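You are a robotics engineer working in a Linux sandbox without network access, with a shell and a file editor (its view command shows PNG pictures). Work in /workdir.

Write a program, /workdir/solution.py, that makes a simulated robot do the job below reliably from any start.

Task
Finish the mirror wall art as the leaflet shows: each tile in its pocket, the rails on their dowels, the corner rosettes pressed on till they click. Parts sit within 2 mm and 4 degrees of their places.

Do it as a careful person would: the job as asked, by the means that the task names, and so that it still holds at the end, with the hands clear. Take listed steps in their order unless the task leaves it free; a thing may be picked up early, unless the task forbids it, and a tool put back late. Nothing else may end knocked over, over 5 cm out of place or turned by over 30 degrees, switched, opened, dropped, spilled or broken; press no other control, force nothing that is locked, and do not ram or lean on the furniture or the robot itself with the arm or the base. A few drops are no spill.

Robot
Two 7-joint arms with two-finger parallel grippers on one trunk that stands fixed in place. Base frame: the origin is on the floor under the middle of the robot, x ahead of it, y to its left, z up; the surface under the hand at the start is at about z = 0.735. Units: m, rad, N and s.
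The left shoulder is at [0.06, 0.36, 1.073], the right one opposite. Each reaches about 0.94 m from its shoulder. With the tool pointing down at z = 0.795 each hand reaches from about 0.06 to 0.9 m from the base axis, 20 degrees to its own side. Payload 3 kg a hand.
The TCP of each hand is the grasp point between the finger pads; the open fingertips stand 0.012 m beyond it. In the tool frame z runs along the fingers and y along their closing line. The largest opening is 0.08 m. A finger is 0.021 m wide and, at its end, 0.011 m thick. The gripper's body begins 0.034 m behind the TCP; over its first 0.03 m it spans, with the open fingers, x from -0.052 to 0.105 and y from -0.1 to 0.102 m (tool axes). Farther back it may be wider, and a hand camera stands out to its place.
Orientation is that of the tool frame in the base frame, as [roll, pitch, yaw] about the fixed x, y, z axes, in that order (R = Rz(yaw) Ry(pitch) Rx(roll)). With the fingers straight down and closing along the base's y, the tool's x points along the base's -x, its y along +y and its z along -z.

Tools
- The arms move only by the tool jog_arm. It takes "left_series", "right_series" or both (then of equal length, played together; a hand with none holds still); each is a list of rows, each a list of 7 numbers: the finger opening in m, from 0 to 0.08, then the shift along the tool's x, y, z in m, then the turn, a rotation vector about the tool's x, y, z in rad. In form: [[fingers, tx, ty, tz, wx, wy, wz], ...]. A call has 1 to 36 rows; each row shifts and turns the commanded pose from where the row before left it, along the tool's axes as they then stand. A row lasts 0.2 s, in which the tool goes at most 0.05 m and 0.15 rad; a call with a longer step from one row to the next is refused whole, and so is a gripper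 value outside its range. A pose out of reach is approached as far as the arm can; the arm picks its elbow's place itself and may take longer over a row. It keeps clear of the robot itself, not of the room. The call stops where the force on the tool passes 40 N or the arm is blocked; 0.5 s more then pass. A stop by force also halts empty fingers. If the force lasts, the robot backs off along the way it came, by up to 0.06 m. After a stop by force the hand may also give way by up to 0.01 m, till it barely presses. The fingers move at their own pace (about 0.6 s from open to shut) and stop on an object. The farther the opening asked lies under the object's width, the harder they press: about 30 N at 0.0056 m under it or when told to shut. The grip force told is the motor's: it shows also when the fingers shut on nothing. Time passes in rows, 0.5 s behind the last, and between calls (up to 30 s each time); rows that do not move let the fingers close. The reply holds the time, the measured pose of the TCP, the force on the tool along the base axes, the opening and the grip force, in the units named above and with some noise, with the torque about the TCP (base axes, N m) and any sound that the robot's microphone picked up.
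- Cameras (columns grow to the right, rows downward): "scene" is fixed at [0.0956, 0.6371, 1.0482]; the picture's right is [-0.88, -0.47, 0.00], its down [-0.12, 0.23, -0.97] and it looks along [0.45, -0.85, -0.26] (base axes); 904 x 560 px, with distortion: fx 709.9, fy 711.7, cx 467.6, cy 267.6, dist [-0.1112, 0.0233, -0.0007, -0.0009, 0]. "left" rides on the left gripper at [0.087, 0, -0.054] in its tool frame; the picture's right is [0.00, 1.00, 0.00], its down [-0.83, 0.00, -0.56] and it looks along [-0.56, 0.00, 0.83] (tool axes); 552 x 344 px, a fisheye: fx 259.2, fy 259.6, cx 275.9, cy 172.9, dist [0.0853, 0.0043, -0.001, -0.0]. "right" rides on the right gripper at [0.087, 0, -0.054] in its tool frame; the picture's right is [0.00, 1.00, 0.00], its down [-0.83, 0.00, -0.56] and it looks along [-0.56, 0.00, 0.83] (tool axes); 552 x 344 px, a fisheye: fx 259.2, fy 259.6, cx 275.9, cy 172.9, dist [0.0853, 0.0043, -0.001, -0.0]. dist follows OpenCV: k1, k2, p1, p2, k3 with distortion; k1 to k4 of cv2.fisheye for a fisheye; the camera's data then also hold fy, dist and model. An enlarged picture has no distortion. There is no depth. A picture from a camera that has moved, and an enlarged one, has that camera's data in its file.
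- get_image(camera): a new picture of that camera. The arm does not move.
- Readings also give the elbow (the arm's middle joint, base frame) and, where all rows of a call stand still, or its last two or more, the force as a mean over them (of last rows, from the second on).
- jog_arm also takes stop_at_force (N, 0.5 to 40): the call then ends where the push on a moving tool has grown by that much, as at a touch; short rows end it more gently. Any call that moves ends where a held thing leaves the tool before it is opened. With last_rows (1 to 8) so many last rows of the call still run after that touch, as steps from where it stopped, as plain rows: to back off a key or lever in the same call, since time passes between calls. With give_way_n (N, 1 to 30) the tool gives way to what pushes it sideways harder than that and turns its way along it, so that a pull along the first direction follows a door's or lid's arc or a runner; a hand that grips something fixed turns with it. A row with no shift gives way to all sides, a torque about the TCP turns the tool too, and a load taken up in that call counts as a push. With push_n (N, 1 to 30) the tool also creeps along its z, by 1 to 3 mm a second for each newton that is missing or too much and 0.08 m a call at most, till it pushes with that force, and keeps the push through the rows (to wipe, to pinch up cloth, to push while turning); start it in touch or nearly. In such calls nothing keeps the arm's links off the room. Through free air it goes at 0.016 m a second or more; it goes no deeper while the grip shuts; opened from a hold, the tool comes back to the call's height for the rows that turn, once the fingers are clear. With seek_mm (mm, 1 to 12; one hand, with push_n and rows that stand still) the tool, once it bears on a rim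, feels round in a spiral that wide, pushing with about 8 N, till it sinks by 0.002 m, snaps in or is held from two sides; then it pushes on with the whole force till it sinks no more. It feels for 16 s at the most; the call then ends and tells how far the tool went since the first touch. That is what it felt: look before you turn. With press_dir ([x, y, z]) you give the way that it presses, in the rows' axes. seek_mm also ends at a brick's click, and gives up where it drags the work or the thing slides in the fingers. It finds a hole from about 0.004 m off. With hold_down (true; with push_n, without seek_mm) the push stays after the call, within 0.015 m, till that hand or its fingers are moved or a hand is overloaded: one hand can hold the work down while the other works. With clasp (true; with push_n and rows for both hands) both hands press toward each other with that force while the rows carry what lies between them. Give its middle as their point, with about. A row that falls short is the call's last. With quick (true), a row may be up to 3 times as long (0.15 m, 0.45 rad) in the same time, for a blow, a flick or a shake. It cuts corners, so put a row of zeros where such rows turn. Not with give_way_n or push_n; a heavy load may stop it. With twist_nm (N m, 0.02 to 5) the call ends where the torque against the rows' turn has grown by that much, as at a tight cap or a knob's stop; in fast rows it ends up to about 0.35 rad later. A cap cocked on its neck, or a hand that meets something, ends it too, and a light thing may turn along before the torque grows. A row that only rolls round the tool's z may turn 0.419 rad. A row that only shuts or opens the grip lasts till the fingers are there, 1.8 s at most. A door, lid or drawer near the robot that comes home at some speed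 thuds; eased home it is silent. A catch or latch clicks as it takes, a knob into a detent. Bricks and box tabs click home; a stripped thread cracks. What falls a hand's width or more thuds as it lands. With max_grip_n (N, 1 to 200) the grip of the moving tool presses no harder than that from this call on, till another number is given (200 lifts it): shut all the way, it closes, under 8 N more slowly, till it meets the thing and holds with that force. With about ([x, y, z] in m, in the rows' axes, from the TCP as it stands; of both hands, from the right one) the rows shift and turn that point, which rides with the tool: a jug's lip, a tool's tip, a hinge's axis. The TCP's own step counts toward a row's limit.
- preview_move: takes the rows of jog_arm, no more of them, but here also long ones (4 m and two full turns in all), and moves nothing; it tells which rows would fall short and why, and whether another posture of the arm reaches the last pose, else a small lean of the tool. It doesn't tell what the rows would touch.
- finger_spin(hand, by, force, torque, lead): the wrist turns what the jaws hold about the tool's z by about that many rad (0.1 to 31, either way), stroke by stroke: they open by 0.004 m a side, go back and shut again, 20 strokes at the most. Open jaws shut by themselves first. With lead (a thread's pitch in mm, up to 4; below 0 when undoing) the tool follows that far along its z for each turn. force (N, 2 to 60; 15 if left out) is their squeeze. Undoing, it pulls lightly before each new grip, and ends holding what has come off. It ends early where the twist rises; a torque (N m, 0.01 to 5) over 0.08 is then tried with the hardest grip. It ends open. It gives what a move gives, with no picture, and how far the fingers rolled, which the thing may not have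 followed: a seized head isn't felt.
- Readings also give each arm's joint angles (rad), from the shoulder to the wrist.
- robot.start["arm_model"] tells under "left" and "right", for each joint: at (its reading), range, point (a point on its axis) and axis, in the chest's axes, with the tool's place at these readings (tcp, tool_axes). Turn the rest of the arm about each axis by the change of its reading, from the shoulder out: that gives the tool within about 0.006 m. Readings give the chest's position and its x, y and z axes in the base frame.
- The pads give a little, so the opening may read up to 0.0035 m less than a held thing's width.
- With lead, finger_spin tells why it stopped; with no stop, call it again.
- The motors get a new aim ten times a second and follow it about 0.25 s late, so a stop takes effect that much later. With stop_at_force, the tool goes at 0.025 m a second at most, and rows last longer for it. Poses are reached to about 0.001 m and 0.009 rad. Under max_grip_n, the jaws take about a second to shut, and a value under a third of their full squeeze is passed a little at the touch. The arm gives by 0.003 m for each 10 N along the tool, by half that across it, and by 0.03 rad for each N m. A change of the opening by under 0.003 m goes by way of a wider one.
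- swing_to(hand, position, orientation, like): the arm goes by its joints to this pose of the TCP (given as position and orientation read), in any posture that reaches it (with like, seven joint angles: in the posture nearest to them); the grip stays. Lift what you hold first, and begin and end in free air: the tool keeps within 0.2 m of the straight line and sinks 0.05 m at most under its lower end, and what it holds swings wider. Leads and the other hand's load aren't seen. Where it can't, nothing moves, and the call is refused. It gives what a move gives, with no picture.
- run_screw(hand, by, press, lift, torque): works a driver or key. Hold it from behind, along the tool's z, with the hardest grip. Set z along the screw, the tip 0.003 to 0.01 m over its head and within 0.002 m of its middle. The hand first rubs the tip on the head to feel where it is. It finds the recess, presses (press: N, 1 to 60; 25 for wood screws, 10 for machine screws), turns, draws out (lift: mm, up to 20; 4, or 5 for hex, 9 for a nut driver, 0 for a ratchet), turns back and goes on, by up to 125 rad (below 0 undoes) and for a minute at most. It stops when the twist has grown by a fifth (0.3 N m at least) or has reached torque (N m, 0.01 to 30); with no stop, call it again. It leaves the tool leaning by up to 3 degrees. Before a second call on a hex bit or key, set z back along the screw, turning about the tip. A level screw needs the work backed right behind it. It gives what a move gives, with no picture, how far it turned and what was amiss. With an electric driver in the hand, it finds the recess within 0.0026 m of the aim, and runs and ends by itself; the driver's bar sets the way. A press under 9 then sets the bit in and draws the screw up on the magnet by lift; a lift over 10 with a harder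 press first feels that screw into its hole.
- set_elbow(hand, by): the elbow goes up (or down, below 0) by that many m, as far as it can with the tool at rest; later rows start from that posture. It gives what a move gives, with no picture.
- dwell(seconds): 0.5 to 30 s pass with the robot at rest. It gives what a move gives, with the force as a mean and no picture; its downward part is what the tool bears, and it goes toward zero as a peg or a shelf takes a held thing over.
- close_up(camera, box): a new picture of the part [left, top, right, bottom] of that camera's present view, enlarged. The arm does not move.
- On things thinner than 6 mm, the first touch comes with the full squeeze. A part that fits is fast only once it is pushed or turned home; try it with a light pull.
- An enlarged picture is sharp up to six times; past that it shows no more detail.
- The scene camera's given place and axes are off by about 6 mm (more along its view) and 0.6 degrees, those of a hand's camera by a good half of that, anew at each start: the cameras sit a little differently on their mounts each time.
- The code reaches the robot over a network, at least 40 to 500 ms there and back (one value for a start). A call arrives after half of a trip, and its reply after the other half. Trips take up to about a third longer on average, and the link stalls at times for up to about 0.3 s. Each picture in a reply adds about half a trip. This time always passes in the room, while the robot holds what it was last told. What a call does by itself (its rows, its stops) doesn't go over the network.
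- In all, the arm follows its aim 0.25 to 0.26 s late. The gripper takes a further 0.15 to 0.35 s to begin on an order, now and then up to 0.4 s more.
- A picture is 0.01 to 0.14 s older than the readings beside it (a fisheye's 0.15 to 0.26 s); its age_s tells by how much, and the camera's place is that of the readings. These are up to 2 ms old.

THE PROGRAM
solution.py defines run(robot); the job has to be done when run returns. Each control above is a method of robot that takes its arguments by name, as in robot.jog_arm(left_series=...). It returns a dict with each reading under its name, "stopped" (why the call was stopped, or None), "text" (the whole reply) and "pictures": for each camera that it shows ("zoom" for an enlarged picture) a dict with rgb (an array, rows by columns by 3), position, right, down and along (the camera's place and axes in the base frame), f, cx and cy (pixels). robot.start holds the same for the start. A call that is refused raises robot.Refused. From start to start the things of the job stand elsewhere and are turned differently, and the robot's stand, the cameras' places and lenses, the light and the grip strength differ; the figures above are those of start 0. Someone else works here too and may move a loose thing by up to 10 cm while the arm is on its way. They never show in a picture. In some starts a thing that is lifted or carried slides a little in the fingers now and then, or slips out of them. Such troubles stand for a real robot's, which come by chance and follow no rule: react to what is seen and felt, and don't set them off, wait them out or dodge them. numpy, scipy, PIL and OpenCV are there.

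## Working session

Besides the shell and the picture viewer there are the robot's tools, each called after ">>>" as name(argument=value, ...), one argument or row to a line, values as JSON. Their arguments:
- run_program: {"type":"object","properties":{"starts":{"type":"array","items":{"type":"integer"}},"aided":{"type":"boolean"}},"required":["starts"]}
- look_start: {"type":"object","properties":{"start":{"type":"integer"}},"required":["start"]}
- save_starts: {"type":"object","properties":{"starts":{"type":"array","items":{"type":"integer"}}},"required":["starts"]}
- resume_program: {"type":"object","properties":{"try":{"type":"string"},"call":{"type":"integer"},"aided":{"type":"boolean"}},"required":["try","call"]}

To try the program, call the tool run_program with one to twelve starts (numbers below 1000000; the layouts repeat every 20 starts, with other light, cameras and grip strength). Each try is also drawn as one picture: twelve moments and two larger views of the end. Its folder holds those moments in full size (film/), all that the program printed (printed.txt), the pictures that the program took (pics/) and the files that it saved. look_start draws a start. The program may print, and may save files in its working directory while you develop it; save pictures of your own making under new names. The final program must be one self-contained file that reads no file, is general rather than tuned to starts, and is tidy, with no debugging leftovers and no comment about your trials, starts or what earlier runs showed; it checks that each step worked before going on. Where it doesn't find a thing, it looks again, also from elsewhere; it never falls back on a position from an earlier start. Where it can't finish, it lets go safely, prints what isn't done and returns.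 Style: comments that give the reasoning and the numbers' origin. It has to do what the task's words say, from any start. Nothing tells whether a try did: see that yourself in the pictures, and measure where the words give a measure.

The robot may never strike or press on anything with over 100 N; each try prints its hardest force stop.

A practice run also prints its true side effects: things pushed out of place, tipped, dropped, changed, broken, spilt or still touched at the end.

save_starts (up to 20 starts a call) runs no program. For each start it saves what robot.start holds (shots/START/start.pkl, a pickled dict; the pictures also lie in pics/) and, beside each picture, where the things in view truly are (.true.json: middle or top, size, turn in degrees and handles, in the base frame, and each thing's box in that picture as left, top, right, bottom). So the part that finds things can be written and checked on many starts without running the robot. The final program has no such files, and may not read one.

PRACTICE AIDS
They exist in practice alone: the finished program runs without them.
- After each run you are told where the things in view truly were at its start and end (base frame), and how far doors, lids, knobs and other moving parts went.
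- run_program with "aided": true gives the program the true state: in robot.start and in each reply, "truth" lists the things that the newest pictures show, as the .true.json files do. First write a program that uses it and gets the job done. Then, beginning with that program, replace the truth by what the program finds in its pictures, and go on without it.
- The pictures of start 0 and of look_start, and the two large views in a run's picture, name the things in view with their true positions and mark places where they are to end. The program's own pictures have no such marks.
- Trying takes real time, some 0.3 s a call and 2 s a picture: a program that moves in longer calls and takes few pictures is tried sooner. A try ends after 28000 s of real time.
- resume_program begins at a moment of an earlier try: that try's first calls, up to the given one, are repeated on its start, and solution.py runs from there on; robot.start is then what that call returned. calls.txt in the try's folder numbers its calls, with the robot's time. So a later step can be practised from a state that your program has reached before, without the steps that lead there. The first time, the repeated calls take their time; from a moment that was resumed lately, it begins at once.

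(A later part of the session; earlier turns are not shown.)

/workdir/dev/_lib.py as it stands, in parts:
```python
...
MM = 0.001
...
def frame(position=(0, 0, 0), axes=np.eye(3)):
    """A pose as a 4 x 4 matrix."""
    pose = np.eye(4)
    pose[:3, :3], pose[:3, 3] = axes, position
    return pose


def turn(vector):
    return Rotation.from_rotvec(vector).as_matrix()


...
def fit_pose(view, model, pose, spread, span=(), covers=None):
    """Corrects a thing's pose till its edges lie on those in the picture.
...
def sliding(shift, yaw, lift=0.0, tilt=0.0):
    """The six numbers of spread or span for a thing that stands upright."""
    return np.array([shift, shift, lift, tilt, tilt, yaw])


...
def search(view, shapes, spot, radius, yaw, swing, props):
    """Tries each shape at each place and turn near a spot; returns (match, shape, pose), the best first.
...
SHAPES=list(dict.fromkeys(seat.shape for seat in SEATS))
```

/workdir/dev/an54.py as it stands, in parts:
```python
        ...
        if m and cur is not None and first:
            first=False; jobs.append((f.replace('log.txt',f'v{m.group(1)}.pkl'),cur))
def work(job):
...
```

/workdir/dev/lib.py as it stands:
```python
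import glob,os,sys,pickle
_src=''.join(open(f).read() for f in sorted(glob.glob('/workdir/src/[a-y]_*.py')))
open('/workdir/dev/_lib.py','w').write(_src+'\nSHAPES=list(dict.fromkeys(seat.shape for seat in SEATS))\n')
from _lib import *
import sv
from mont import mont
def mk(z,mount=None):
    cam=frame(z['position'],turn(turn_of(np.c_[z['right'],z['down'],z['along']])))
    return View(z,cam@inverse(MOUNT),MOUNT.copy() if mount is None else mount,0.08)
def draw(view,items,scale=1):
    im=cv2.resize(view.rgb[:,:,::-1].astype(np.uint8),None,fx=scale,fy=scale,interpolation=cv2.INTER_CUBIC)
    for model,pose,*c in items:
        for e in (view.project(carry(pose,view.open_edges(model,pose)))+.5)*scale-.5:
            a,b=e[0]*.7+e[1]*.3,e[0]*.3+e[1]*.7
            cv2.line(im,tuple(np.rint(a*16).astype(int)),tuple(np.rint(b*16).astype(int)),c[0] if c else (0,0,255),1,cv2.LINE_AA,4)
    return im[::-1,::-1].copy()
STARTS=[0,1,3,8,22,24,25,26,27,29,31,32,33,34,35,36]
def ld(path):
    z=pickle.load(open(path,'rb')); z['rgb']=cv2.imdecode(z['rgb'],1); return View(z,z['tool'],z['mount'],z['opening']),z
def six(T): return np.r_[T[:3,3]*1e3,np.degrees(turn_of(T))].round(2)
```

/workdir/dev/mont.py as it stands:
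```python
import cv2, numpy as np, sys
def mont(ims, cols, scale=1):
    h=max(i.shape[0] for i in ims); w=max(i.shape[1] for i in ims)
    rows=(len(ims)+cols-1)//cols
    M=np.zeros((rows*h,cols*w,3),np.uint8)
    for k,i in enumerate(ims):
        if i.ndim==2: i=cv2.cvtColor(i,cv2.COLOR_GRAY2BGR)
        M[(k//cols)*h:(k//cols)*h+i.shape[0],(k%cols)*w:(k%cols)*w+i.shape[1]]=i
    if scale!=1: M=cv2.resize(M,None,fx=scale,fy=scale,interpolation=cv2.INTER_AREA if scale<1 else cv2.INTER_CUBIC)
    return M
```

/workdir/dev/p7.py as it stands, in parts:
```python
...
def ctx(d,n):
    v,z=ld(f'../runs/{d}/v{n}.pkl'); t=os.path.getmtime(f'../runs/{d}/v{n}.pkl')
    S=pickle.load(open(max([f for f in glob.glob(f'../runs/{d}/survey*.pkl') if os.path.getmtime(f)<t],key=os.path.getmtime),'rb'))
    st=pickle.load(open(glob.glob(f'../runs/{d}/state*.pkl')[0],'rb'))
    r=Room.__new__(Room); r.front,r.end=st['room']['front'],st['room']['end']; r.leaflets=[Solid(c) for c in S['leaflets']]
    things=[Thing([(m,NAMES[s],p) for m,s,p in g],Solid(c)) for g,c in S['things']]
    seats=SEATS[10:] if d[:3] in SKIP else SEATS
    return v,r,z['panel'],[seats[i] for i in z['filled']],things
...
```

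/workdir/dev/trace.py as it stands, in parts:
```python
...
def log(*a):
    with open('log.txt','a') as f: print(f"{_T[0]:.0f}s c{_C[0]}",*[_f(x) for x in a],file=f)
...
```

View /tmp/a.png

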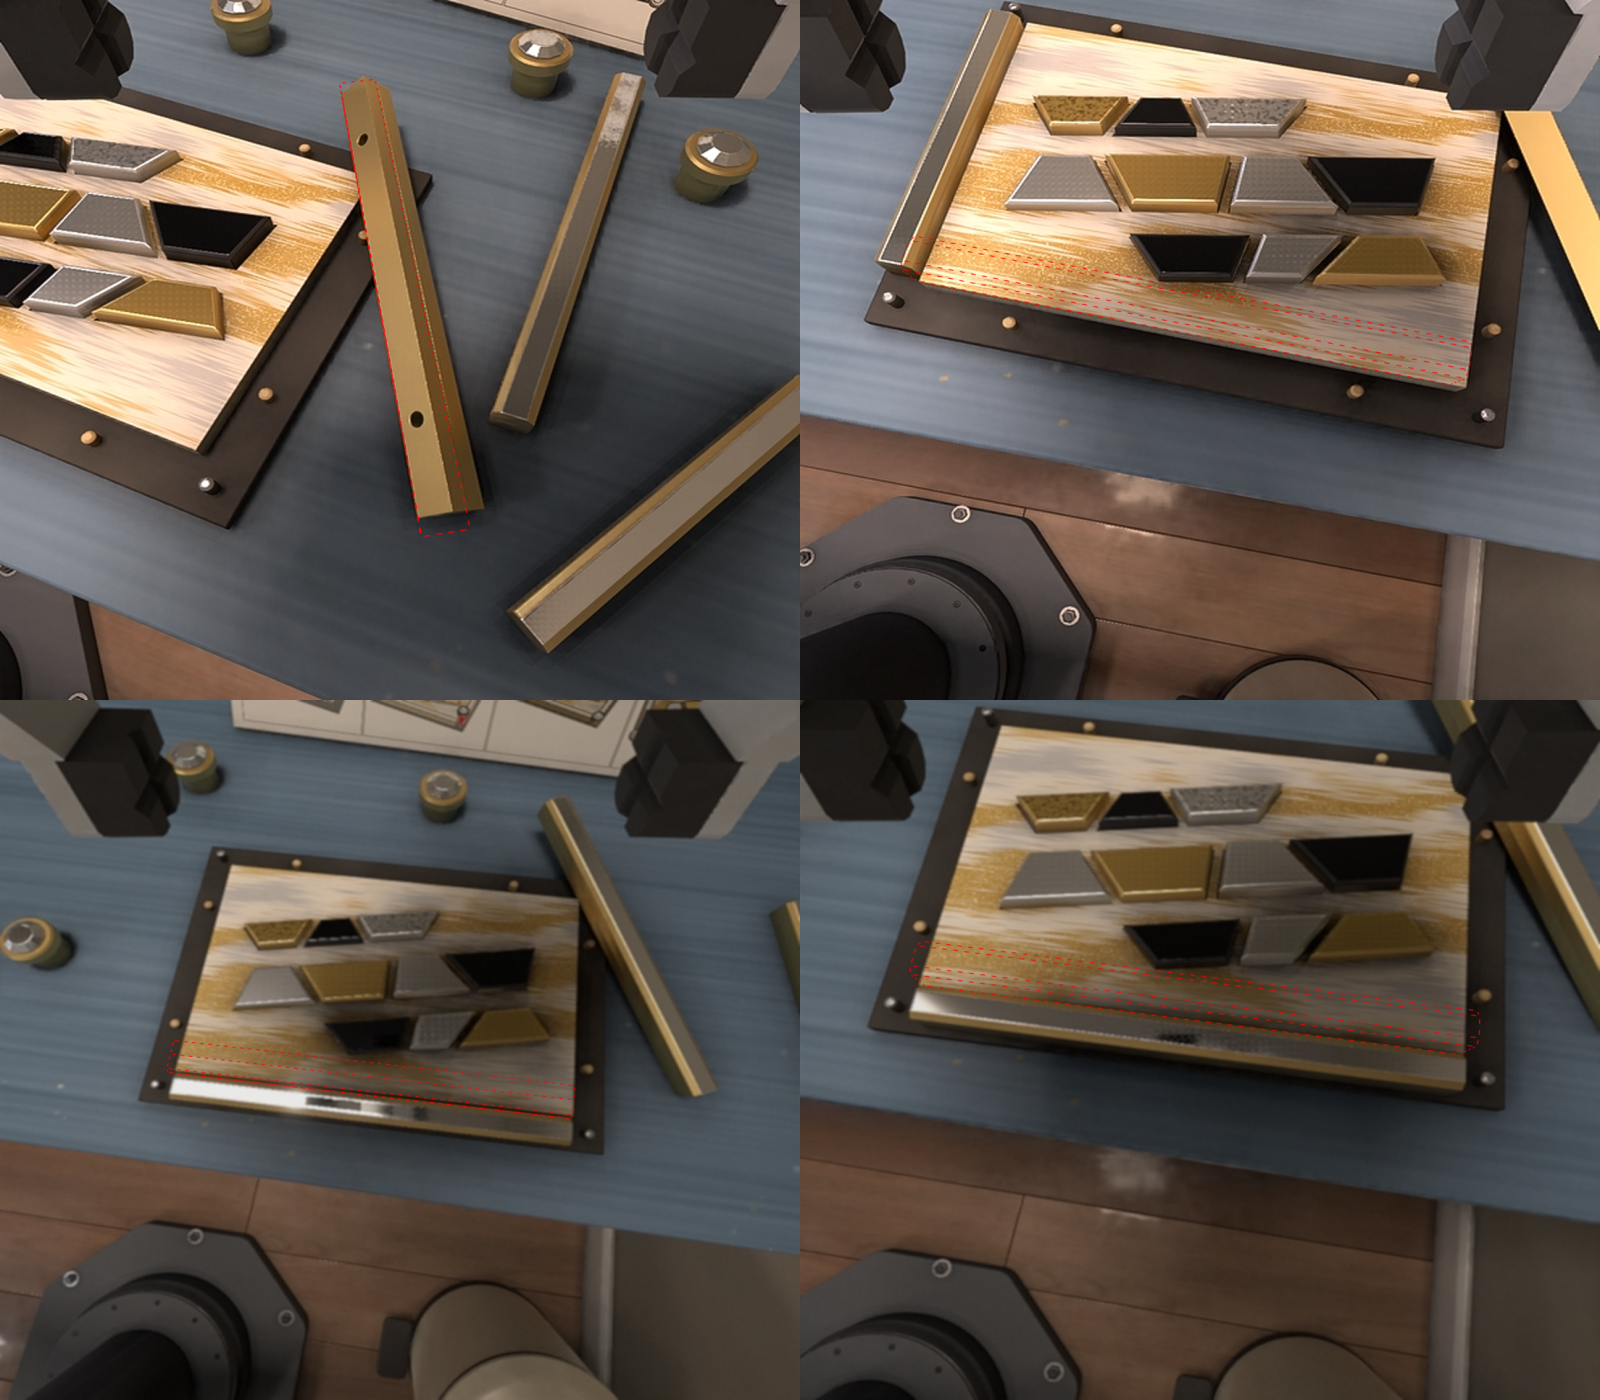

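```bash
cd /workdir/dev; sed -n 236,300p ../runs/049_start116/log.txt | grep -v "inspect.*<None\|inspect.*0\.[0-3][0-9] \[" | cut -c1-200; grep -H "aloft v" ../runs/04[4-9]*/log.txt | grep -v "\[\]$" | sed 's/..\/runs\///; s/\/log.txt:[0-9]*s c[0-9]* *aloft//' | cut -c1-110
```

```text
717s c379  inspect v83 <short rail 0.92 [0.429, -0.601]> True [428.6, -600.8, 735.0, 149.1] [[0.6, 'short rail upside down']]
724s c382   aloft v84 [[0.6, 'long rail upside down', [489.0, -459.5, 748.4, 15.0, -13.8, -148.3]], [0.6, 'long rail', [492.5, -448.6, 749.3, 8.4, 9.8, -147.8]]]
743s c385   aloft v85 [[0.77, 'long rail upside down', [487.9, -457.5, 749.8, 8.6, 0.7, -149.3]], [0.66, 'long rail', [495.4, -453.3, 748.2, 11.9, 0.3, -149.2]]]
743s c386 take right <long rail upside down 0.77 [0.487, -0.458]> [0.0, 0.0, 19.0, -0.0] 0.03
750s c388     fit v86 long rail upside down 0.909 [0.0, 1.2, -4.8, -0.3, -1.1, -0.0]
764s c398 survey
792s c413     fit v93 panel 0.792 [-0.5, -0.1, -0.0, 0.0, 0.0, -1.5]
792s c413     fit v93 panel 0.624 [0.7, 0.1, 0.0, -0.0, 0.0, -1.4]
792s c413     fit v93 panel 0.793 [-0.4, -0.2, -0.0, 0.0, 0.0, -0.0]
792s c413  room 0.311 -0.687 3 [466.6, -293.7, 735.0, -91.5] <long rail 0.94 [0.56, -0.527]> <rosette 0.43 [0.409, 0.265]> <rosette 0.79 [0.565, -0.002]> <rosette 0.83 [0.676, -0.472]> <rosette 0.80 [
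792s c413 clear_panel long rail
803s c416  inspect v94 <long rail 0.93 [0.56, -0.528]> True [559.7, -527.5, 734.9, -179.3] [[0.79, 'short rail']]
814s c422  inspect v96 <long rail 0.54 [0.464, -0.468]> False [464.4, -468.4, 735.0, -151.8] [[0.51, 'short rail']]
824s c428  inspect v98 <short rail 0.91 [0.428, -0.601]> True [428.4, -600.8, 735.0, 149.1] [[0.58, 'short rail upside down']]
830s c431   aloft v99 [[0.79, 'long rail', [390.8, -283.9, 756.2, 0.4, 2.5, -91.1]]]
852s c434   aloft v100 [[0.74, 'long rail', [392.4, -297.1, 756.3, 1.0, 0.1, -91.6]], [0.65, 'long rail on its side', [394.4, -287.7, 757.3, 0.8, 0.3, -91.6]]]
852s c434 state 11
852s c435 take right <long rail 0.93 [0.56, -0.528]> [0.0, 0.0, 25.6, -0.0] 0.03
859s c437     fit v101 long rail 0.922 [-0.0, -0.1, 0.0, -0.0, -0.0, -0.0]
866s c442   grasped right 0.017 [0.5, -0.5, 0.0] [-0.1, 0.9, -0.5]
866s c442   held [-0.2, 0.0, 25.7] lean 0.004 0.017 31.7
866s c442 insert right seat10 [562.6, -296.2, 744.0, -91.5]
871s c444     fit v102 long rail 0.798 [-0.0, 0.1, 0.0, -0.0, -0.0, 0.0]
871s c444     fit v102 panel 0.806 [0.4, 0.8, -0.0, -0.0, 0.0, 0.0]
871s c444     fit v102 panel 0.747 [-1.4, 0.4, -0.0, 0.0, 0.0, 0.1]
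873s c445 TROUBLE something lies on the seat of the long rail
873s c445 set_down right [559.7, -527.4, 734.9, -179.3]
880s c447     lower 26.0 4 -> True 16.7 [0.6, 0.7, 0.7]
887s c451 survey
914s c466     fit v109 panel 0.808 [-0.5, -0.1, -0.0, 0.0, 0.0, -1.4]
914s c466     fit v109 panel 0.621 [5.3, -0.0, -0.0, -0.0, 0.0, -1.5]
914s c466     fit v109 panel 0.808 [-0.3, -0.8, -0.0, 0.0, 0.0, -0.0]
918s c469     fit v110 panel 0.746 [0.1, 0.3, -0.0, -0.0, 0.0, 0.0]
918s c469     fit v110 panel 0.747 [0.1, 0.3, -0.0, -0.0, 0.0, 0.0]
918s c469     fit v110 long rail 0.481 [-0.6, -3.5, 0.0, 0.0, 0.0, -0.1]
922s c472     fit v111 panel 0.763 [-0.0, -0.2, -0.0, 0.0, -0.0, -0.1]
922s c472     fit v111 panel 0.764 [-0.0, -0.3, 0.0, 0.0, -0.0, -0.1]
922s c472     fit v111 long rail 0.465 [0.6, -4.3, -0.0, 0.0, -0.0, 0.4]
926s c475     fit v112 panel 0.721 [0.0, 0.2, -0.0, -0.0, 0.0, -0.0]
926s c475     fit v112 panel 0.722 [0.0, 0.2, -0.0, -0.0, 0.0, -0.0]
926s c475     fit v112 long rail 0.406 [-0.2, -2.1, 0.0, 0.0, -0.0, 0.2]
926s c475   check ['seat13'] False
926s c475  room 0.311 -0.687 3 [466.9, -293.9, 735.0, -91.5] <short rail 0.42 [0.437, -0.485]> <long rail 0.92 [0.559, -0.527]> <rosette 0.72 [0.565, -0.002]> <rosette 0.40 [0.409, 0.264]> <short rail
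926s c475 clear_panel long rail
934s c478  inspect v113 <long rail 0.92 [0.559, -0.527]> True [559.5, -527.1, 734.8, -179.5] [[0.78, 'short rail']]
939s c481  inspect v114 <short rail 0.42 [0.437, -0.485]> False [455.5, -468.9, 735.0, -155.3] [[0.4, 'long rail']]
943s c484  inspect v115 <long rail 0.56 [0.465, -0.463]> False [464.9, -462.6, 735.2, -154.4] [[0.54, 'short rail']]
949s c487  inspect v116 <long rail 0.55 [0.495, -0.458]> True [494.6, -457.9, 735.1, -157.3] [[0.48, 'long rail on its other side']]
954s c490   aloft v117 [[0.74, 'long rail', [397.5, -289.3, 756.8, -0.4, 0.1, -92.7]], [0.62, 'long rail on its side', [491.4, -448.9, 748.5, 1.2, -7.7, 27.2]]]
972s c493   aloft v118 [[0.77, 'long rail', [391.0, -287.8, 755.5, 0.5, -0.6, -91.5]], [0.69, 'long rail on its side', [392.0, -288.9, 757.1, -0.0, 1.3, -91.3]]]
972s c494 take right <long rail 0.77 [0.391, -0.288]> [0.0, 0.0, 25.6, -0.0] 0.03
980s c496     fit v119 long rail 0.644 [0.0, 2.9, 0.9, -0.4, 0.4, -0.0]
993s c505 survey
1022s c520     fit v126 panel 0.801 [-0.3, 0.0, 0.0, 0.0, 0.0, -1.4]
1022s c520     fit v126 panel 0.602 [5.2, -0.2, 0.0, -0.0, -0.0, -1.5]
1022s c520     fit v126 panel 0.801 [0.1, -0.1, 0.0, 0.0, 0.0, 0.0]
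1022s c520  room 0.311 -0.687 3 [466.8, -294.0, 735.0, -91.4] <short rail 0.40 [0.434, -0.486]> <rosette 0.42 [0.41, 0.264]> <rosette 0.70 [0.565, -0.002]> <rosette 0.82 [0.676, -0.472]> <short rail 0
1022s c520 clear_panel long rail
1034s c523  inspect v127 <long rail 0.94 [0.559, -0.527]> True [559.5, -527.0, 734.8, -179.5] [[0.79, 'short rail']]
1039s c526  inspect v128 <short rail 0.40 [0.434, -0.486]> False [455.5, -468.6, 735.0, -154.8] [[0.37, 'long rail']]
1044s c529  inspect v129 <long rail 0.55 [0.46, -0.465]> False [460.1, -464.8, 735.2, -154.3] [[0.54, 'short rail']]
1050s c532  inspect v130 <long rail 0.53 [0.488, -0.461]> True [488.5, -460.5, 735.1, -157.3] [[0.48, 'long rail on its other side']]
045_start0 v96 [[0.54, 'long rail', [430.6, -220.1, 753.8, -4.7, -2.9, 89.3]]]
045_start2 v38 [[0.63, 'long rail', [494.6, -279.4, 754.4, 1.0, 2.4, -162.5]]]
045_start2 v39 [[0.74, 'long rail', [494.0, -280.3, 756.0, -0.1, 1.2, -162.4]]]
045_start2 v52 [[0.6, 'long rail on its other side', [528.2, -399.1, 763.1, 14.6, 2.3, 173.5]], [0.58, 'long r
045_start2 v111 [[0.55, 'long rail on its other side', [528.3, -398.6, 764.4, 15.2, 1.6, 173.3]]]
045_start2 v132 [[0.64, 'long rail', [531.6, -401.2, 742.7, 4.9, -1.5, -1.5]], [0.55, 'long rail on its other 
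045_start2 v153 [[0.67, 'long rail', [531.0, -395.8, 764.3, 10.7, -0.2, -2.3]]]
045_start3 v34 [[0.68, 'long rail on its other side', [542.6, -199.7, 751.6, 5.1, -0.9, -22.5]], [0.68, 'long 
045_start3 v35 [[0.72, 'long rail', [539.9, -205.6, 756.9, 0.2, 2.7, -21.2]]]
045_start3 v168 [[0.57, 'rosette', [592.4, -261.6, 756.2, -0.9, -2.5, 86.7]]]
045_start3 v329 [[0.58, 'rosette', [592.1, -261.5, 756.6, -1.0, -2.8, 86.6]]]
045_start3 v412 [[0.57, 'rosette', [592.5, -261.8, 755.6, -2.0, -1.6, 86.9]]]
045_start5 v34 [[0.68, 'long rail', [482.3, -319.8, 756.3, 4.9, 5.6, -173.2]]]
045_start5 v49 [[0.65, 'long rail', [476.4, -322.6, 753.1, 6.2, 4.6, -170.3]]]
045_start5 v50 [[0.66, 'long rail', [478.5, -322.6, 758.7, -1.9, -0.3, -171.6]]]
045_start5 v72 [[0.65, 'long rail', [476.2, -322.5, 753.1, 6.3, 4.6, -169.5]]]
045_start5 v87 [[0.7, 'long rail', [478.3, -321.6, 756.8, 2.2, 4.8, -171.1]]]
045_start5 v88 [[0.76, 'long rail', [484.7, -321.2, 753.9, -3.1, 1.1, -170.3]]]
045_start5 v96 [[0.67, 'long rail', [490.0, -319.7, 756.6, -4.9, 3.1, -171.5]]]
045_start5 v97 [[0.69, 'long rail', [482.0, -321.8, 752.0, 1.1, 2.2, -170.8]]]
045_start5 v105 [[0.73, 'long rail', [485.8, -319.8, 751.1, -2.9, 3.8, -170.9]]]
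045_start5 v106 [[0.78, 'long rail', [484.7, -320.6, 752.9, -2.0, 0.8, -170.5]]]
045_start7 v40 [[0.88, 'long rail', [497.5, -166.6, 751.6, -2.7, 4.5, -57.2]], [0.74, 'long rail on its other 
045_start7 v41 [[0.91, 'long rail', [494.5, -167.6, 756.9, -1.2, -1.3, -60.1]], [0.62, 'long rail upside down'
045_start7 v107 [[0.57, 'long rail on its side', [357.0, -235.0, 740.0, -1.4, 2.4, -84.5]]]
045_start9 v34 [[0.81, 'long rail', [496.8, -173.1, 762.7, 3.3, -2.7, -148.8]], [0.63, 'long rail on its other
045_start9 v35 [[0.72, 'long rail', [490.0, -178.1, 765.9, 5.5, -0.6, -149.6]]]
045_start9 v75 [[0.56, 'rosette', [372.8, -346.8, 748.8, 3.5, 2.1, -89.7]]]
045_start9 v164 [[0.56, 'rosette', [372.3, -347.3, 751.1, 3.5, 2.7, -89.5]]]
045_start9 v247 [[0.58, 'rosette', [372.3, -347.8, 751.9, 2.9, 2.5, -89.5]]]
045_start9 v326 [[0.57, 'rosette', [372.4, -346.8, 748.8, 3.2, 3.5, -89.5]]]
045_start9 v407 [[0.56, 'rosette', [372.7, -347.1, 751.1, 3.7, 2.3, -89.6]]]
047_start0 v30 [[0.73, 'long rail', [419.6, -218.9, 757.3, -1.6, -2.3, 86.5]], [0.66, 'long rail on its other 
047_start0 v31 [[0.62, 'long rail', [420.2, -209.5, 756.1, 0.9, 0.2, 86.7]], [0.62, 'long rail on its side', [
049_start107 v85 [[0.65, 'long rail', [398.8, -239.1, 765.5, 0.2, -1.1, -71.9]], [0.57, 'long rail on its othe
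049_start107 v86 [[0.64, 'long rail', [398.7, -239.5, 765.4, 0.4, -1.6, -71.8]], [0.57, 'long rail on its othe
049_start107 v102 [[0.67, 'long rail', [394.6, -227.6, 765.8, 2.0, -0.7, -71.4]], [0.57, 'long rail on its oth
049_start107 v103 [[0.65, 'long rail', [384.9, -218.9, 765.0, 0.8, -0.4, -71.6]], [0.56, 'long rail on its oth
049_start107 v111 [[0.64, 'long rail', [455.0, -224.3, 764.9, -0.7, 0.7, -72.3]], [0.57, 'long rail on its oth
049_start107 v112 [[0.6, 'long rail', [449.8, -217.7, 756.6, 1.0, -0.2, -71.4]]]
049_start107 v120 [[0.69, 'long rail', [399.9, -241.0, 766.3, 1.5, -1.3, -71.4]], [0.58, 'long rail on its oth
049_start107 v121 [[0.67, 'long rail', [391.6, -236.7, 765.6, 0.0, -1.3, -72.1]], [0.58, 'long rail on its oth
049_start107 v129 [[0.64, 'long rail', [395.7, -230.2, 765.5, 2.0, -0.7, -71.4]], [0.56, 'long rail on its sid
049_start107 v130 [[0.64, 'long rail', [389.1, -231.0, 764.8, 0.9, 0.5, -71.1]], [0.55, 'long rail on its othe
049_start108 v161 [[0.57, 'rosette on its side', [485.6, -183.5, 761.3, 13.3, -12.6, 91.5]]]
049_start108 v184 [[0.57, 'rosette on its side', [546.6, -329.1, 765.4, 0.5, 1.2, -44.1]]]
049_start108 v233 [[0.6, 'rosette on its side', [498.2, -206.2, 756.7, 0.1, -1.1, 8.8]]]
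049_start109 v69 [[0.7, 'black tile 40 x 20', [363.9, -144.7, 756.4, 0.9, -1.0, -88.3]]]
049_start109 v70 [[0.61, 'black tile 40 x 20', [368.2, -162.9, 756.1, 0.2, -0.4, -92.1]]]
049_start109 v101 [[0.7, 'black tile 40 x 20', [366.0, -150.8, 756.3, 0.3, -0.4, -94.2]]]
049_start109 v102 [[0.59, 'black tile 40 x 20', [368.4, -164.0, 757.0, 0.6, -1.0, -88.9]]]
049_start109 v159 [[0.69, 'black tile 40 x 20', [366.5, -145.0, 756.0, 0.0, -0.5, -94.6]]]
049_start109 v160 [[0.62, 'black tile 40 x 20', [368.3, -172.0, 756.0, 0.4, -0.8, -91.2]]]
049_start109 v189 [[0.7, 'black tile 40 x 20', [366.3, -151.1, 756.5, 0.5, -0.2, -93.8]]]
049_start109 v190 [[0.61, 'black tile 40 x 20', [365.8, -158.8, 756.6, -0.7, -0.4, -86.8]]]
049_start110 v66 [[0.54, 'silver tile 57 x 20', [492.7, -189.1, 756.7, -1.0, 1.1, -90.0]]]
049_start110 v67 [[0.55, 'silver tile 57 x 20', [494.1, -198.9, 757.2, 0.2, -0.3, -88.4]]]
049_start110 v135 [[0.82, 'silver tile 57 x 20', [591.3, -174.2, 755.6, -3.1, 1.3, -80.0]]]
049_start110 v136 [[0.85, 'silver tile 57 x 20', [590.8, -174.0, 756.1, 0.6, 0.5, -78.6]]]
049_start110 v177 [[0.68, 'long rail on its side', [487.2, -287.1, 756.5, 3.8, -3.1, -88.6]], [0.62, 'long rai
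049_start110 v178 [[0.66, 'long rail', [486.1, -289.2, 756.6, -0.4, -0.3, -88.9]], [0.57, 'long rail on its si
049_start110 v204 [[0.83, 'long rail', [616.2, -438.2, 745.1, -0.2, -1.7, -153.3]], [0.6, 'long rail on its si
049_start110 v205 [[0.96, 'long rail', [618.5, -435.3, 744.8, 2.0, -0.8, -151.2]], [0.8, 'long rail upside dow
049_start110 v255 [[0.53, 'rosette on its side', [521.3, -287.5, 765.4, -0.4, 1.8, 15.4]]]
049_start115 v115 [[0.78, 'long rail', [334.2, -209.9, 755.4, 0.2, -2.8, -91.2]], [0.67, 'long rail on its oth
049_start115 v116 [[0.71, 'long rail', [333.8, -203.0, 758.0, 0.4, 1.7, -90.8]], [0.65, 'long rail on its side
049_start115 v131 [[0.78, 'long rail', [334.3, -209.9, 756.6, 0.9, -0.3, -91.1]], [0.74, 'long rail upside dow
049_start115 v132 [[0.67, 'long rail', [336.1, -219.6, 756.5, 0.4, 0.3, -91.2]], [0.6, 'long rail on its other
049_start115 v140 [[0.72, 'long rail', [334.0, -208.5, 756.2, 0.1, 1.7, -90.9]], [0.69, 'long rail on its othe
049_start115 v141 [[0.67, 'long rail on its side', [351.3, -207.6, 765.1, 5.4, 3.9, -94.9]], [0.62, 'long rail
049_start115 v149 [[0.78, 'long rail', [334.1, -206.8, 756.4, 1.2, -1.7, -91.2]], [0.66, 'long rail on its oth
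049_start115 v150 [[0.72, 'long rail', [334.4, -202.9, 756.6, -1.0, 0.2, -91.2]], [0.66, 'long rail on its sid
049_start115 v162 [[0.78, 'long rail', [334.4, -212.3, 756.7, 0.2, -1.2, -91.1]], [0.75, 'long rail upside dow
049_start115 v163 [[0.7, 'long rail', [336.2, -208.5, 756.0, 0.3, 0.2, -91.2]], [0.61, 'long rail on its other
049_start116 v84 [[0.6, 'long rail upside down', [489.0, -459.5, 748.4, 15.0, -13.8, -148.3]], [0.6, 'long rai
049_start116 v85 [[0.77, 'long rail upside down', [487.9, -457.5, 749.8, 8.6, 0.7, -149.3]], [0.66, 'long rail
049_start116 v99 [[0.79, 'long rail', [390.8, -283.9, 756.2, 0.4, 2.5, -91.1]]]
049_start116 v100 [[0.74, 'long rail', [392.4, -297.1, 756.3, 1.0, 0.1, -91.6]], [0.65, 'long rail on its side
049_start116 v117 [[0.74, 'long rail', [397.5, -289.3, 756.8, -0.4, 0.1, -92.7]], [0.62, 'long rail on its sid
049_start116 v118 [[0.77, 'long rail', [391.0, -287.8, 755.5, 0.5, -0.6, -91.5]], [0.69, 'long rail on its sid
049_start116 v131 [[0.66, 'long rail on its other side', [396.2, -295.8, 756.0, 0.8, -0.1, 87.9]], [0.63, 'lon
049_start116 v132 [[0.76, 'long rail', [391.5, -295.6, 756.1, -0.1, -0.4, 88.5]], [0.68, 'long rail on its sid
049_start117 v62 [[0.62, 'black tile 40 x 20', [328.0, -124.6, 756.4, -0.5, -0.0, -87.9]]]
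049_start117 v63 [[0.61, 'black tile 40 x 20', [333.0, -123.7, 756.5, 0.2, -0.1, -87.0]]]
049_start117 v92 [[0.59, 'black tile 40 x 20', [331.2, -131.7, 756.6, 0.1, -0.0, -86.3]]]
049_start117 v93 [[0.67, 'black tile 40 x 20', [329.6, -117.7, 755.6, -1.4, -0.3, -87.4]]]
049_start117 v118 [[0.62, 'black tile 40 x 20', [324.8, -123.4, 756.3, -0.3, 0.2, -77.3]]]
049_start117 v119 [[0.64, 'black tile 40 x 20', [320.7, -115.7, 756.3, -0.2, 0.2, -87.4]]]
049_start117 v142 [[0.67, 'black tile 40 x 20', [332.8, -128.4, 756.7, 0.8, -0.2, -90.0]]]
049_start117 v143 [[0.66, 'black tile 40 x 20', [326.1, -129.0, 755.7, 0.0, -0.3, -85.8]]]
049_start117 v168 [[0.62, 'black tile 40 x 20', [333.9, -132.4, 756.2, -0.0, -1.3, -86.9]]]
049_start117 v169 [[0.6, 'black tile 40 x 20', [330.2, -128.3, 756.8, -0.0, -0.1, -87.1]]]
049_start119 v61 [[0.83, 'black tile 40 x 20', [559.3, -195.7, 755.9, -1.2, -0.2, -111.9]]]
049_start119 v62 [[0.81, 'black tile 40 x 20', [558.9, -196.4, 756.3, 2.4, 0.1, -111.5]]]
```

```bash
cd /workdir/dev; diff -rq ../src ../src_ctx10a; sed -n 1,400p ../runs/049_start116/printed.txt | head; cat > an60.py <<'E'
from lib import *
import re,glob,_lib
N={s.name:s for u in SHAPES for s in [u]+u.fallen}
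def P(x): return frame(np.array(x[:3])*MM,turn(np.radians(x[3:])))
for f in sorted(glob.glob('/workdir/runs/04[4-9]*/log.txt')):
    for l in open(f):
        m=re.search(r'aloft v(\d+) (\[\[.*)',l)
        if not m: continue
        g=eval(m.group(2))[0]
        if g[0]<0.66: continue
        v,z=ld(f.replace('log.txt',f'v{m.group(1)}.pkl')); s=N[g[1]]; out=[]
        for faint in (3,6,9,13):
            s.faint=faint; out.append(round(fit_pose(v,s,P(g[2]),sliding(1*MM,.005,1*MM,.01))[1],2))
        s.faint=3
        print(f.split('/')[-2],m.group(1),g[0],g[1],np.round(g[2]).astype(int).tolist(),out)
E
export OMP_NUM_THREADS=1 OPENBLAS_NUM_THREADS=1; python3 an60.py
```

```text
Files ../src/a_geom.py and ../src_ctx10a/a_geom.py differ
Files ../src/b_kit.py and ../src_ctx10a/b_kit.py differ
Files ../src/c_vision.py and ../src_ctx10a/c_vision.py differ
Files ../src/e_arm.py and ../src_ctx10a/e_arm.py differ
Files ../src/f_plan.py and ../src_ctx10a/f_plan.py differ
Files ../src/g_job.py and ../src_ctx10a/g_job.py differ
Looking again: injected drop.
Looking again: injected drop.
Looking again: the fingers have missed the long rail upside down.
Looking again: something lies on the seat of the long rail.
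Looking again: the fingers have missed the long rail.
Looking again: the fingers have missed the long rail.
Looking again: dev stop.
Not done: long rail, long rail, short rail, rosette, rosette, rosette, rosette
045_start2 39 0.74 long rail [494, -280, 756, 0, 1, -162] [0.85, 0.77, 0.69, 0.59]
045_start2 153 0.67 long rail [531, -396, 764, 11, 0, -2] [0.65, 0.55, 0.46, 0.36]
045_start3 34 0.68 long rail on its other side [543, -200, 752, 5, -1, -22] [0.79, 0.72, 0.64, 0.56]
045_start3 35 0.72 long rail [540, -206, 757, 0, 3, -21] [0.74, 0.66, 0.58, 0.5]
045_start5 34 0.68 long rail [482, -320, 756, 5, 6, -173] [0.84, 0.79, 0.72, 0.63]
045_start5 50 0.66 long rail [478, -323, 759, -2, 0, -172] [0.86, 0.81, 0.73, 0.64]
045_start5 87 0.7 long rail [478, -322, 757, 2, 5, -171] [0.88, 0.82, 0.76, 0.68]
045_start5 88 0.76 long rail [485, -321, 754, -3, 1, -170] [0.83, 0.75, 0.67, 0.57]
045_start5 96 0.67 long rail [490, -320, 757, -5, 3, -172] [0.82, 0.72, 0.63, 0.52]
045_start5 97 0.69 long rail [482, -322, 752, 1, 2, -171] [0.87, 0.82, 0.76, 0.67]
045_start5 105 0.73 long rail [486, -320, 751, -3, 4, -171] [0.85, 0.79, 0.73, 0.64]
045_start5 106 0.78 long rail [485, -321, 753, -2, 1, -170] [0.82, 0.74, 0.66, 0.56]
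045_start7 40 0.88 long rail [498, -167, 752, -3, 4, -57] [0.86, 0.81, 0.75, 0.67]
045_start7 41 0.91 long rail [494, -168, 757, -1, -1, -60] [0.88, 0.83, 0.77, 0.7]
045_start9 34 0.81 long rail [497, -173, 763, 3, -3, -149] [0.82, 0.74, 0.66, 0.56]
045_start9 35 0.72 long rail [490, -178, 766, 6, -1, -150] [0.86, 0.79, 0.72, 0.63]
047_start0 30 0.73 long rail [420, -219, 757, -2, -2, 86] [0.63, 0.55, 0.49, 0.45]
049_start107 102 0.67 long rail [395, -228, 766, 2, -1, -71] [0.57, 0.47, 0.4, 0.33]
049_start107 120 0.69 long rail [400, -241, 766, 2, -1, -71] [0.6, 0.51, 0.44, 0.37]
049_start107 121 0.67 long rail [392, -237, 766, 0, -1, -72] [0.57, 0.47, 0.4, 0.34]
049_start109 69 0.7 black tile 40 x 20 [364, -145, 756, 1, -1, -88] [0.7, 0.56, 0.46, 0.36]
049_start109 101 0.7 black tile 40 x 20 [366, -151, 756, 0, 0, -94] [0.7, 0.56, 0.46, 0.36]
049_start109 159 0.69 black tile 40 x 20 [366, -145, 756, 0, 0, -95] [0.69, 0.55, 0.45, 0.35]
049_start109 189 0.7 black tile 40 x 20 [366, -151, 756, 0, 0, -94] [0.7, 0.56, 0.46, 0.36]
049_start110 135 0.82 silver tile 57 x 20 [591, -174, 756, -3, 1, -80] [0.83, 0.78, 0.71, 0.62]
049_start110 136 0.85 silver tile 57 x 20 [591, -174, 756, 1, 0, -79] [0.85, 0.75, 0.64, 0.53]
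049_start110 177 0.68 long rail on its side [487, -287, 756, 4, -3, -89] [0.68, 0.6, 0.53, 0.46]
049_start110 178 0.66 long rail [486, -289, 757, 0, 0, -89] [0.55, 0.41, 0.32, 0.23]
049_start110 204 0.83 long rail [616, -438, 745, 0, -2, -153] [0.73, 0.64, 0.55, 0.45]
049_start110 205 0.96 long rail [618, -435, 745, 2, -1, -151] [0.86, 0.79, 0.7, 0.6]
049_start115 115 0.78 long rail [334, -210, 755, 0, -3, -91] [0.68, 0.58, 0.52, 0.47]
049_start115 116 0.71 long rail [334, -203, 758, 0, 2, -91] [0.61, 0.49, 0.41, 0.33]
049_start115 131 0.78 long rail [334, -210, 757, 1, 0, -91] [0.68, 0.59, 0.53, 0.48]
049_start115 132 0.67 long rail [336, -220, 756, 0, 0, -91] [0.58, 0.46, 0.38, 0.31]
049_start115 140 0.72 long rail [334, -208, 756, 0, 2, -91] [0.63, 0.51, 0.42, 0.34]
049_start115 141 0.67 long rail on its side [351, -208, 765, 5, 4, -95] [0.67, 0.58, 0.52, 0.46]
049_start115 149 0.78 long rail [334, -207, 756, 1, -2, -91] [0.67, 0.58, 0.52, 0.47]
049_start115 150 0.72 long rail [334, -203, 757, -1, 0, -91] [0.62, 0.5, 0.42, 0.33]
049_start115 162 0.78 long rail [334, -212, 757, 0, -1, -91] [0.68, 0.59, 0.53, 0.48]
049_start115 163 0.7 long rail [336, -208, 756, 0, 0, -91] [0.6, 0.48, 0.4, 0.33]
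049_start116 85 0.77 long rail upside down [488, -458, 750, 9, 1, -149] [0.87, 0.8, 0.74, 0.66]
049_start116 99 0.79 long rail [391, -284, 756, 0, 2, -91] [0.69, 0.58, 0.49, 0.4]
049_start116 100 0.74 long rail [392, -297, 756, 1, 0, -92] [0.64, 0.52, 0.44, 0.36]
049_start116 117 0.74 long rail [398, -289, 757, 0, 0, -93] [0.64, 0.5, 0.39, 0.29]
049_start116 118 0.77 long rail [391, -288, 756, 0, -1, -92] [0.68, 0.57, 0.48, 0.4]
049_start116 131 0.66 long rail on its other side [396, -296, 756, 1, 0, 88] [0.66, 0.52, 0.42, 0.32]
049_start116 132 0.76 long rail [392, -296, 756, 0, 0, 88] [0.66, 0.56, 0.49, 0.42]
049_start117 93 0.67 black tile 40 x 20 [330, -118, 756, -1, 0, -87] [0.67, 0.53, 0.42, 0.32]
049_start117 142 0.67 black tile 40 x 20 [333, -128, 757, 1, 0, -90] [0.66, 0.53, 0.43, 0.33]
049_start117 143 0.66 black tile 40 x 20 [326, -129, 756, 0, 0, -86] [0.66, 0.52, 0.42, 0.32]
049_start119 61 0.83 black tile 40 x 20 [559, -196, 756, -1, 0, -112] [0.83, 0.8, 0.77, 0.73]
049_start119 62 0.81 black tile 40 x 20 [559, -196, 756, 2, 0, -112] [0.8, 0.72, 0.63, 0.52]
```

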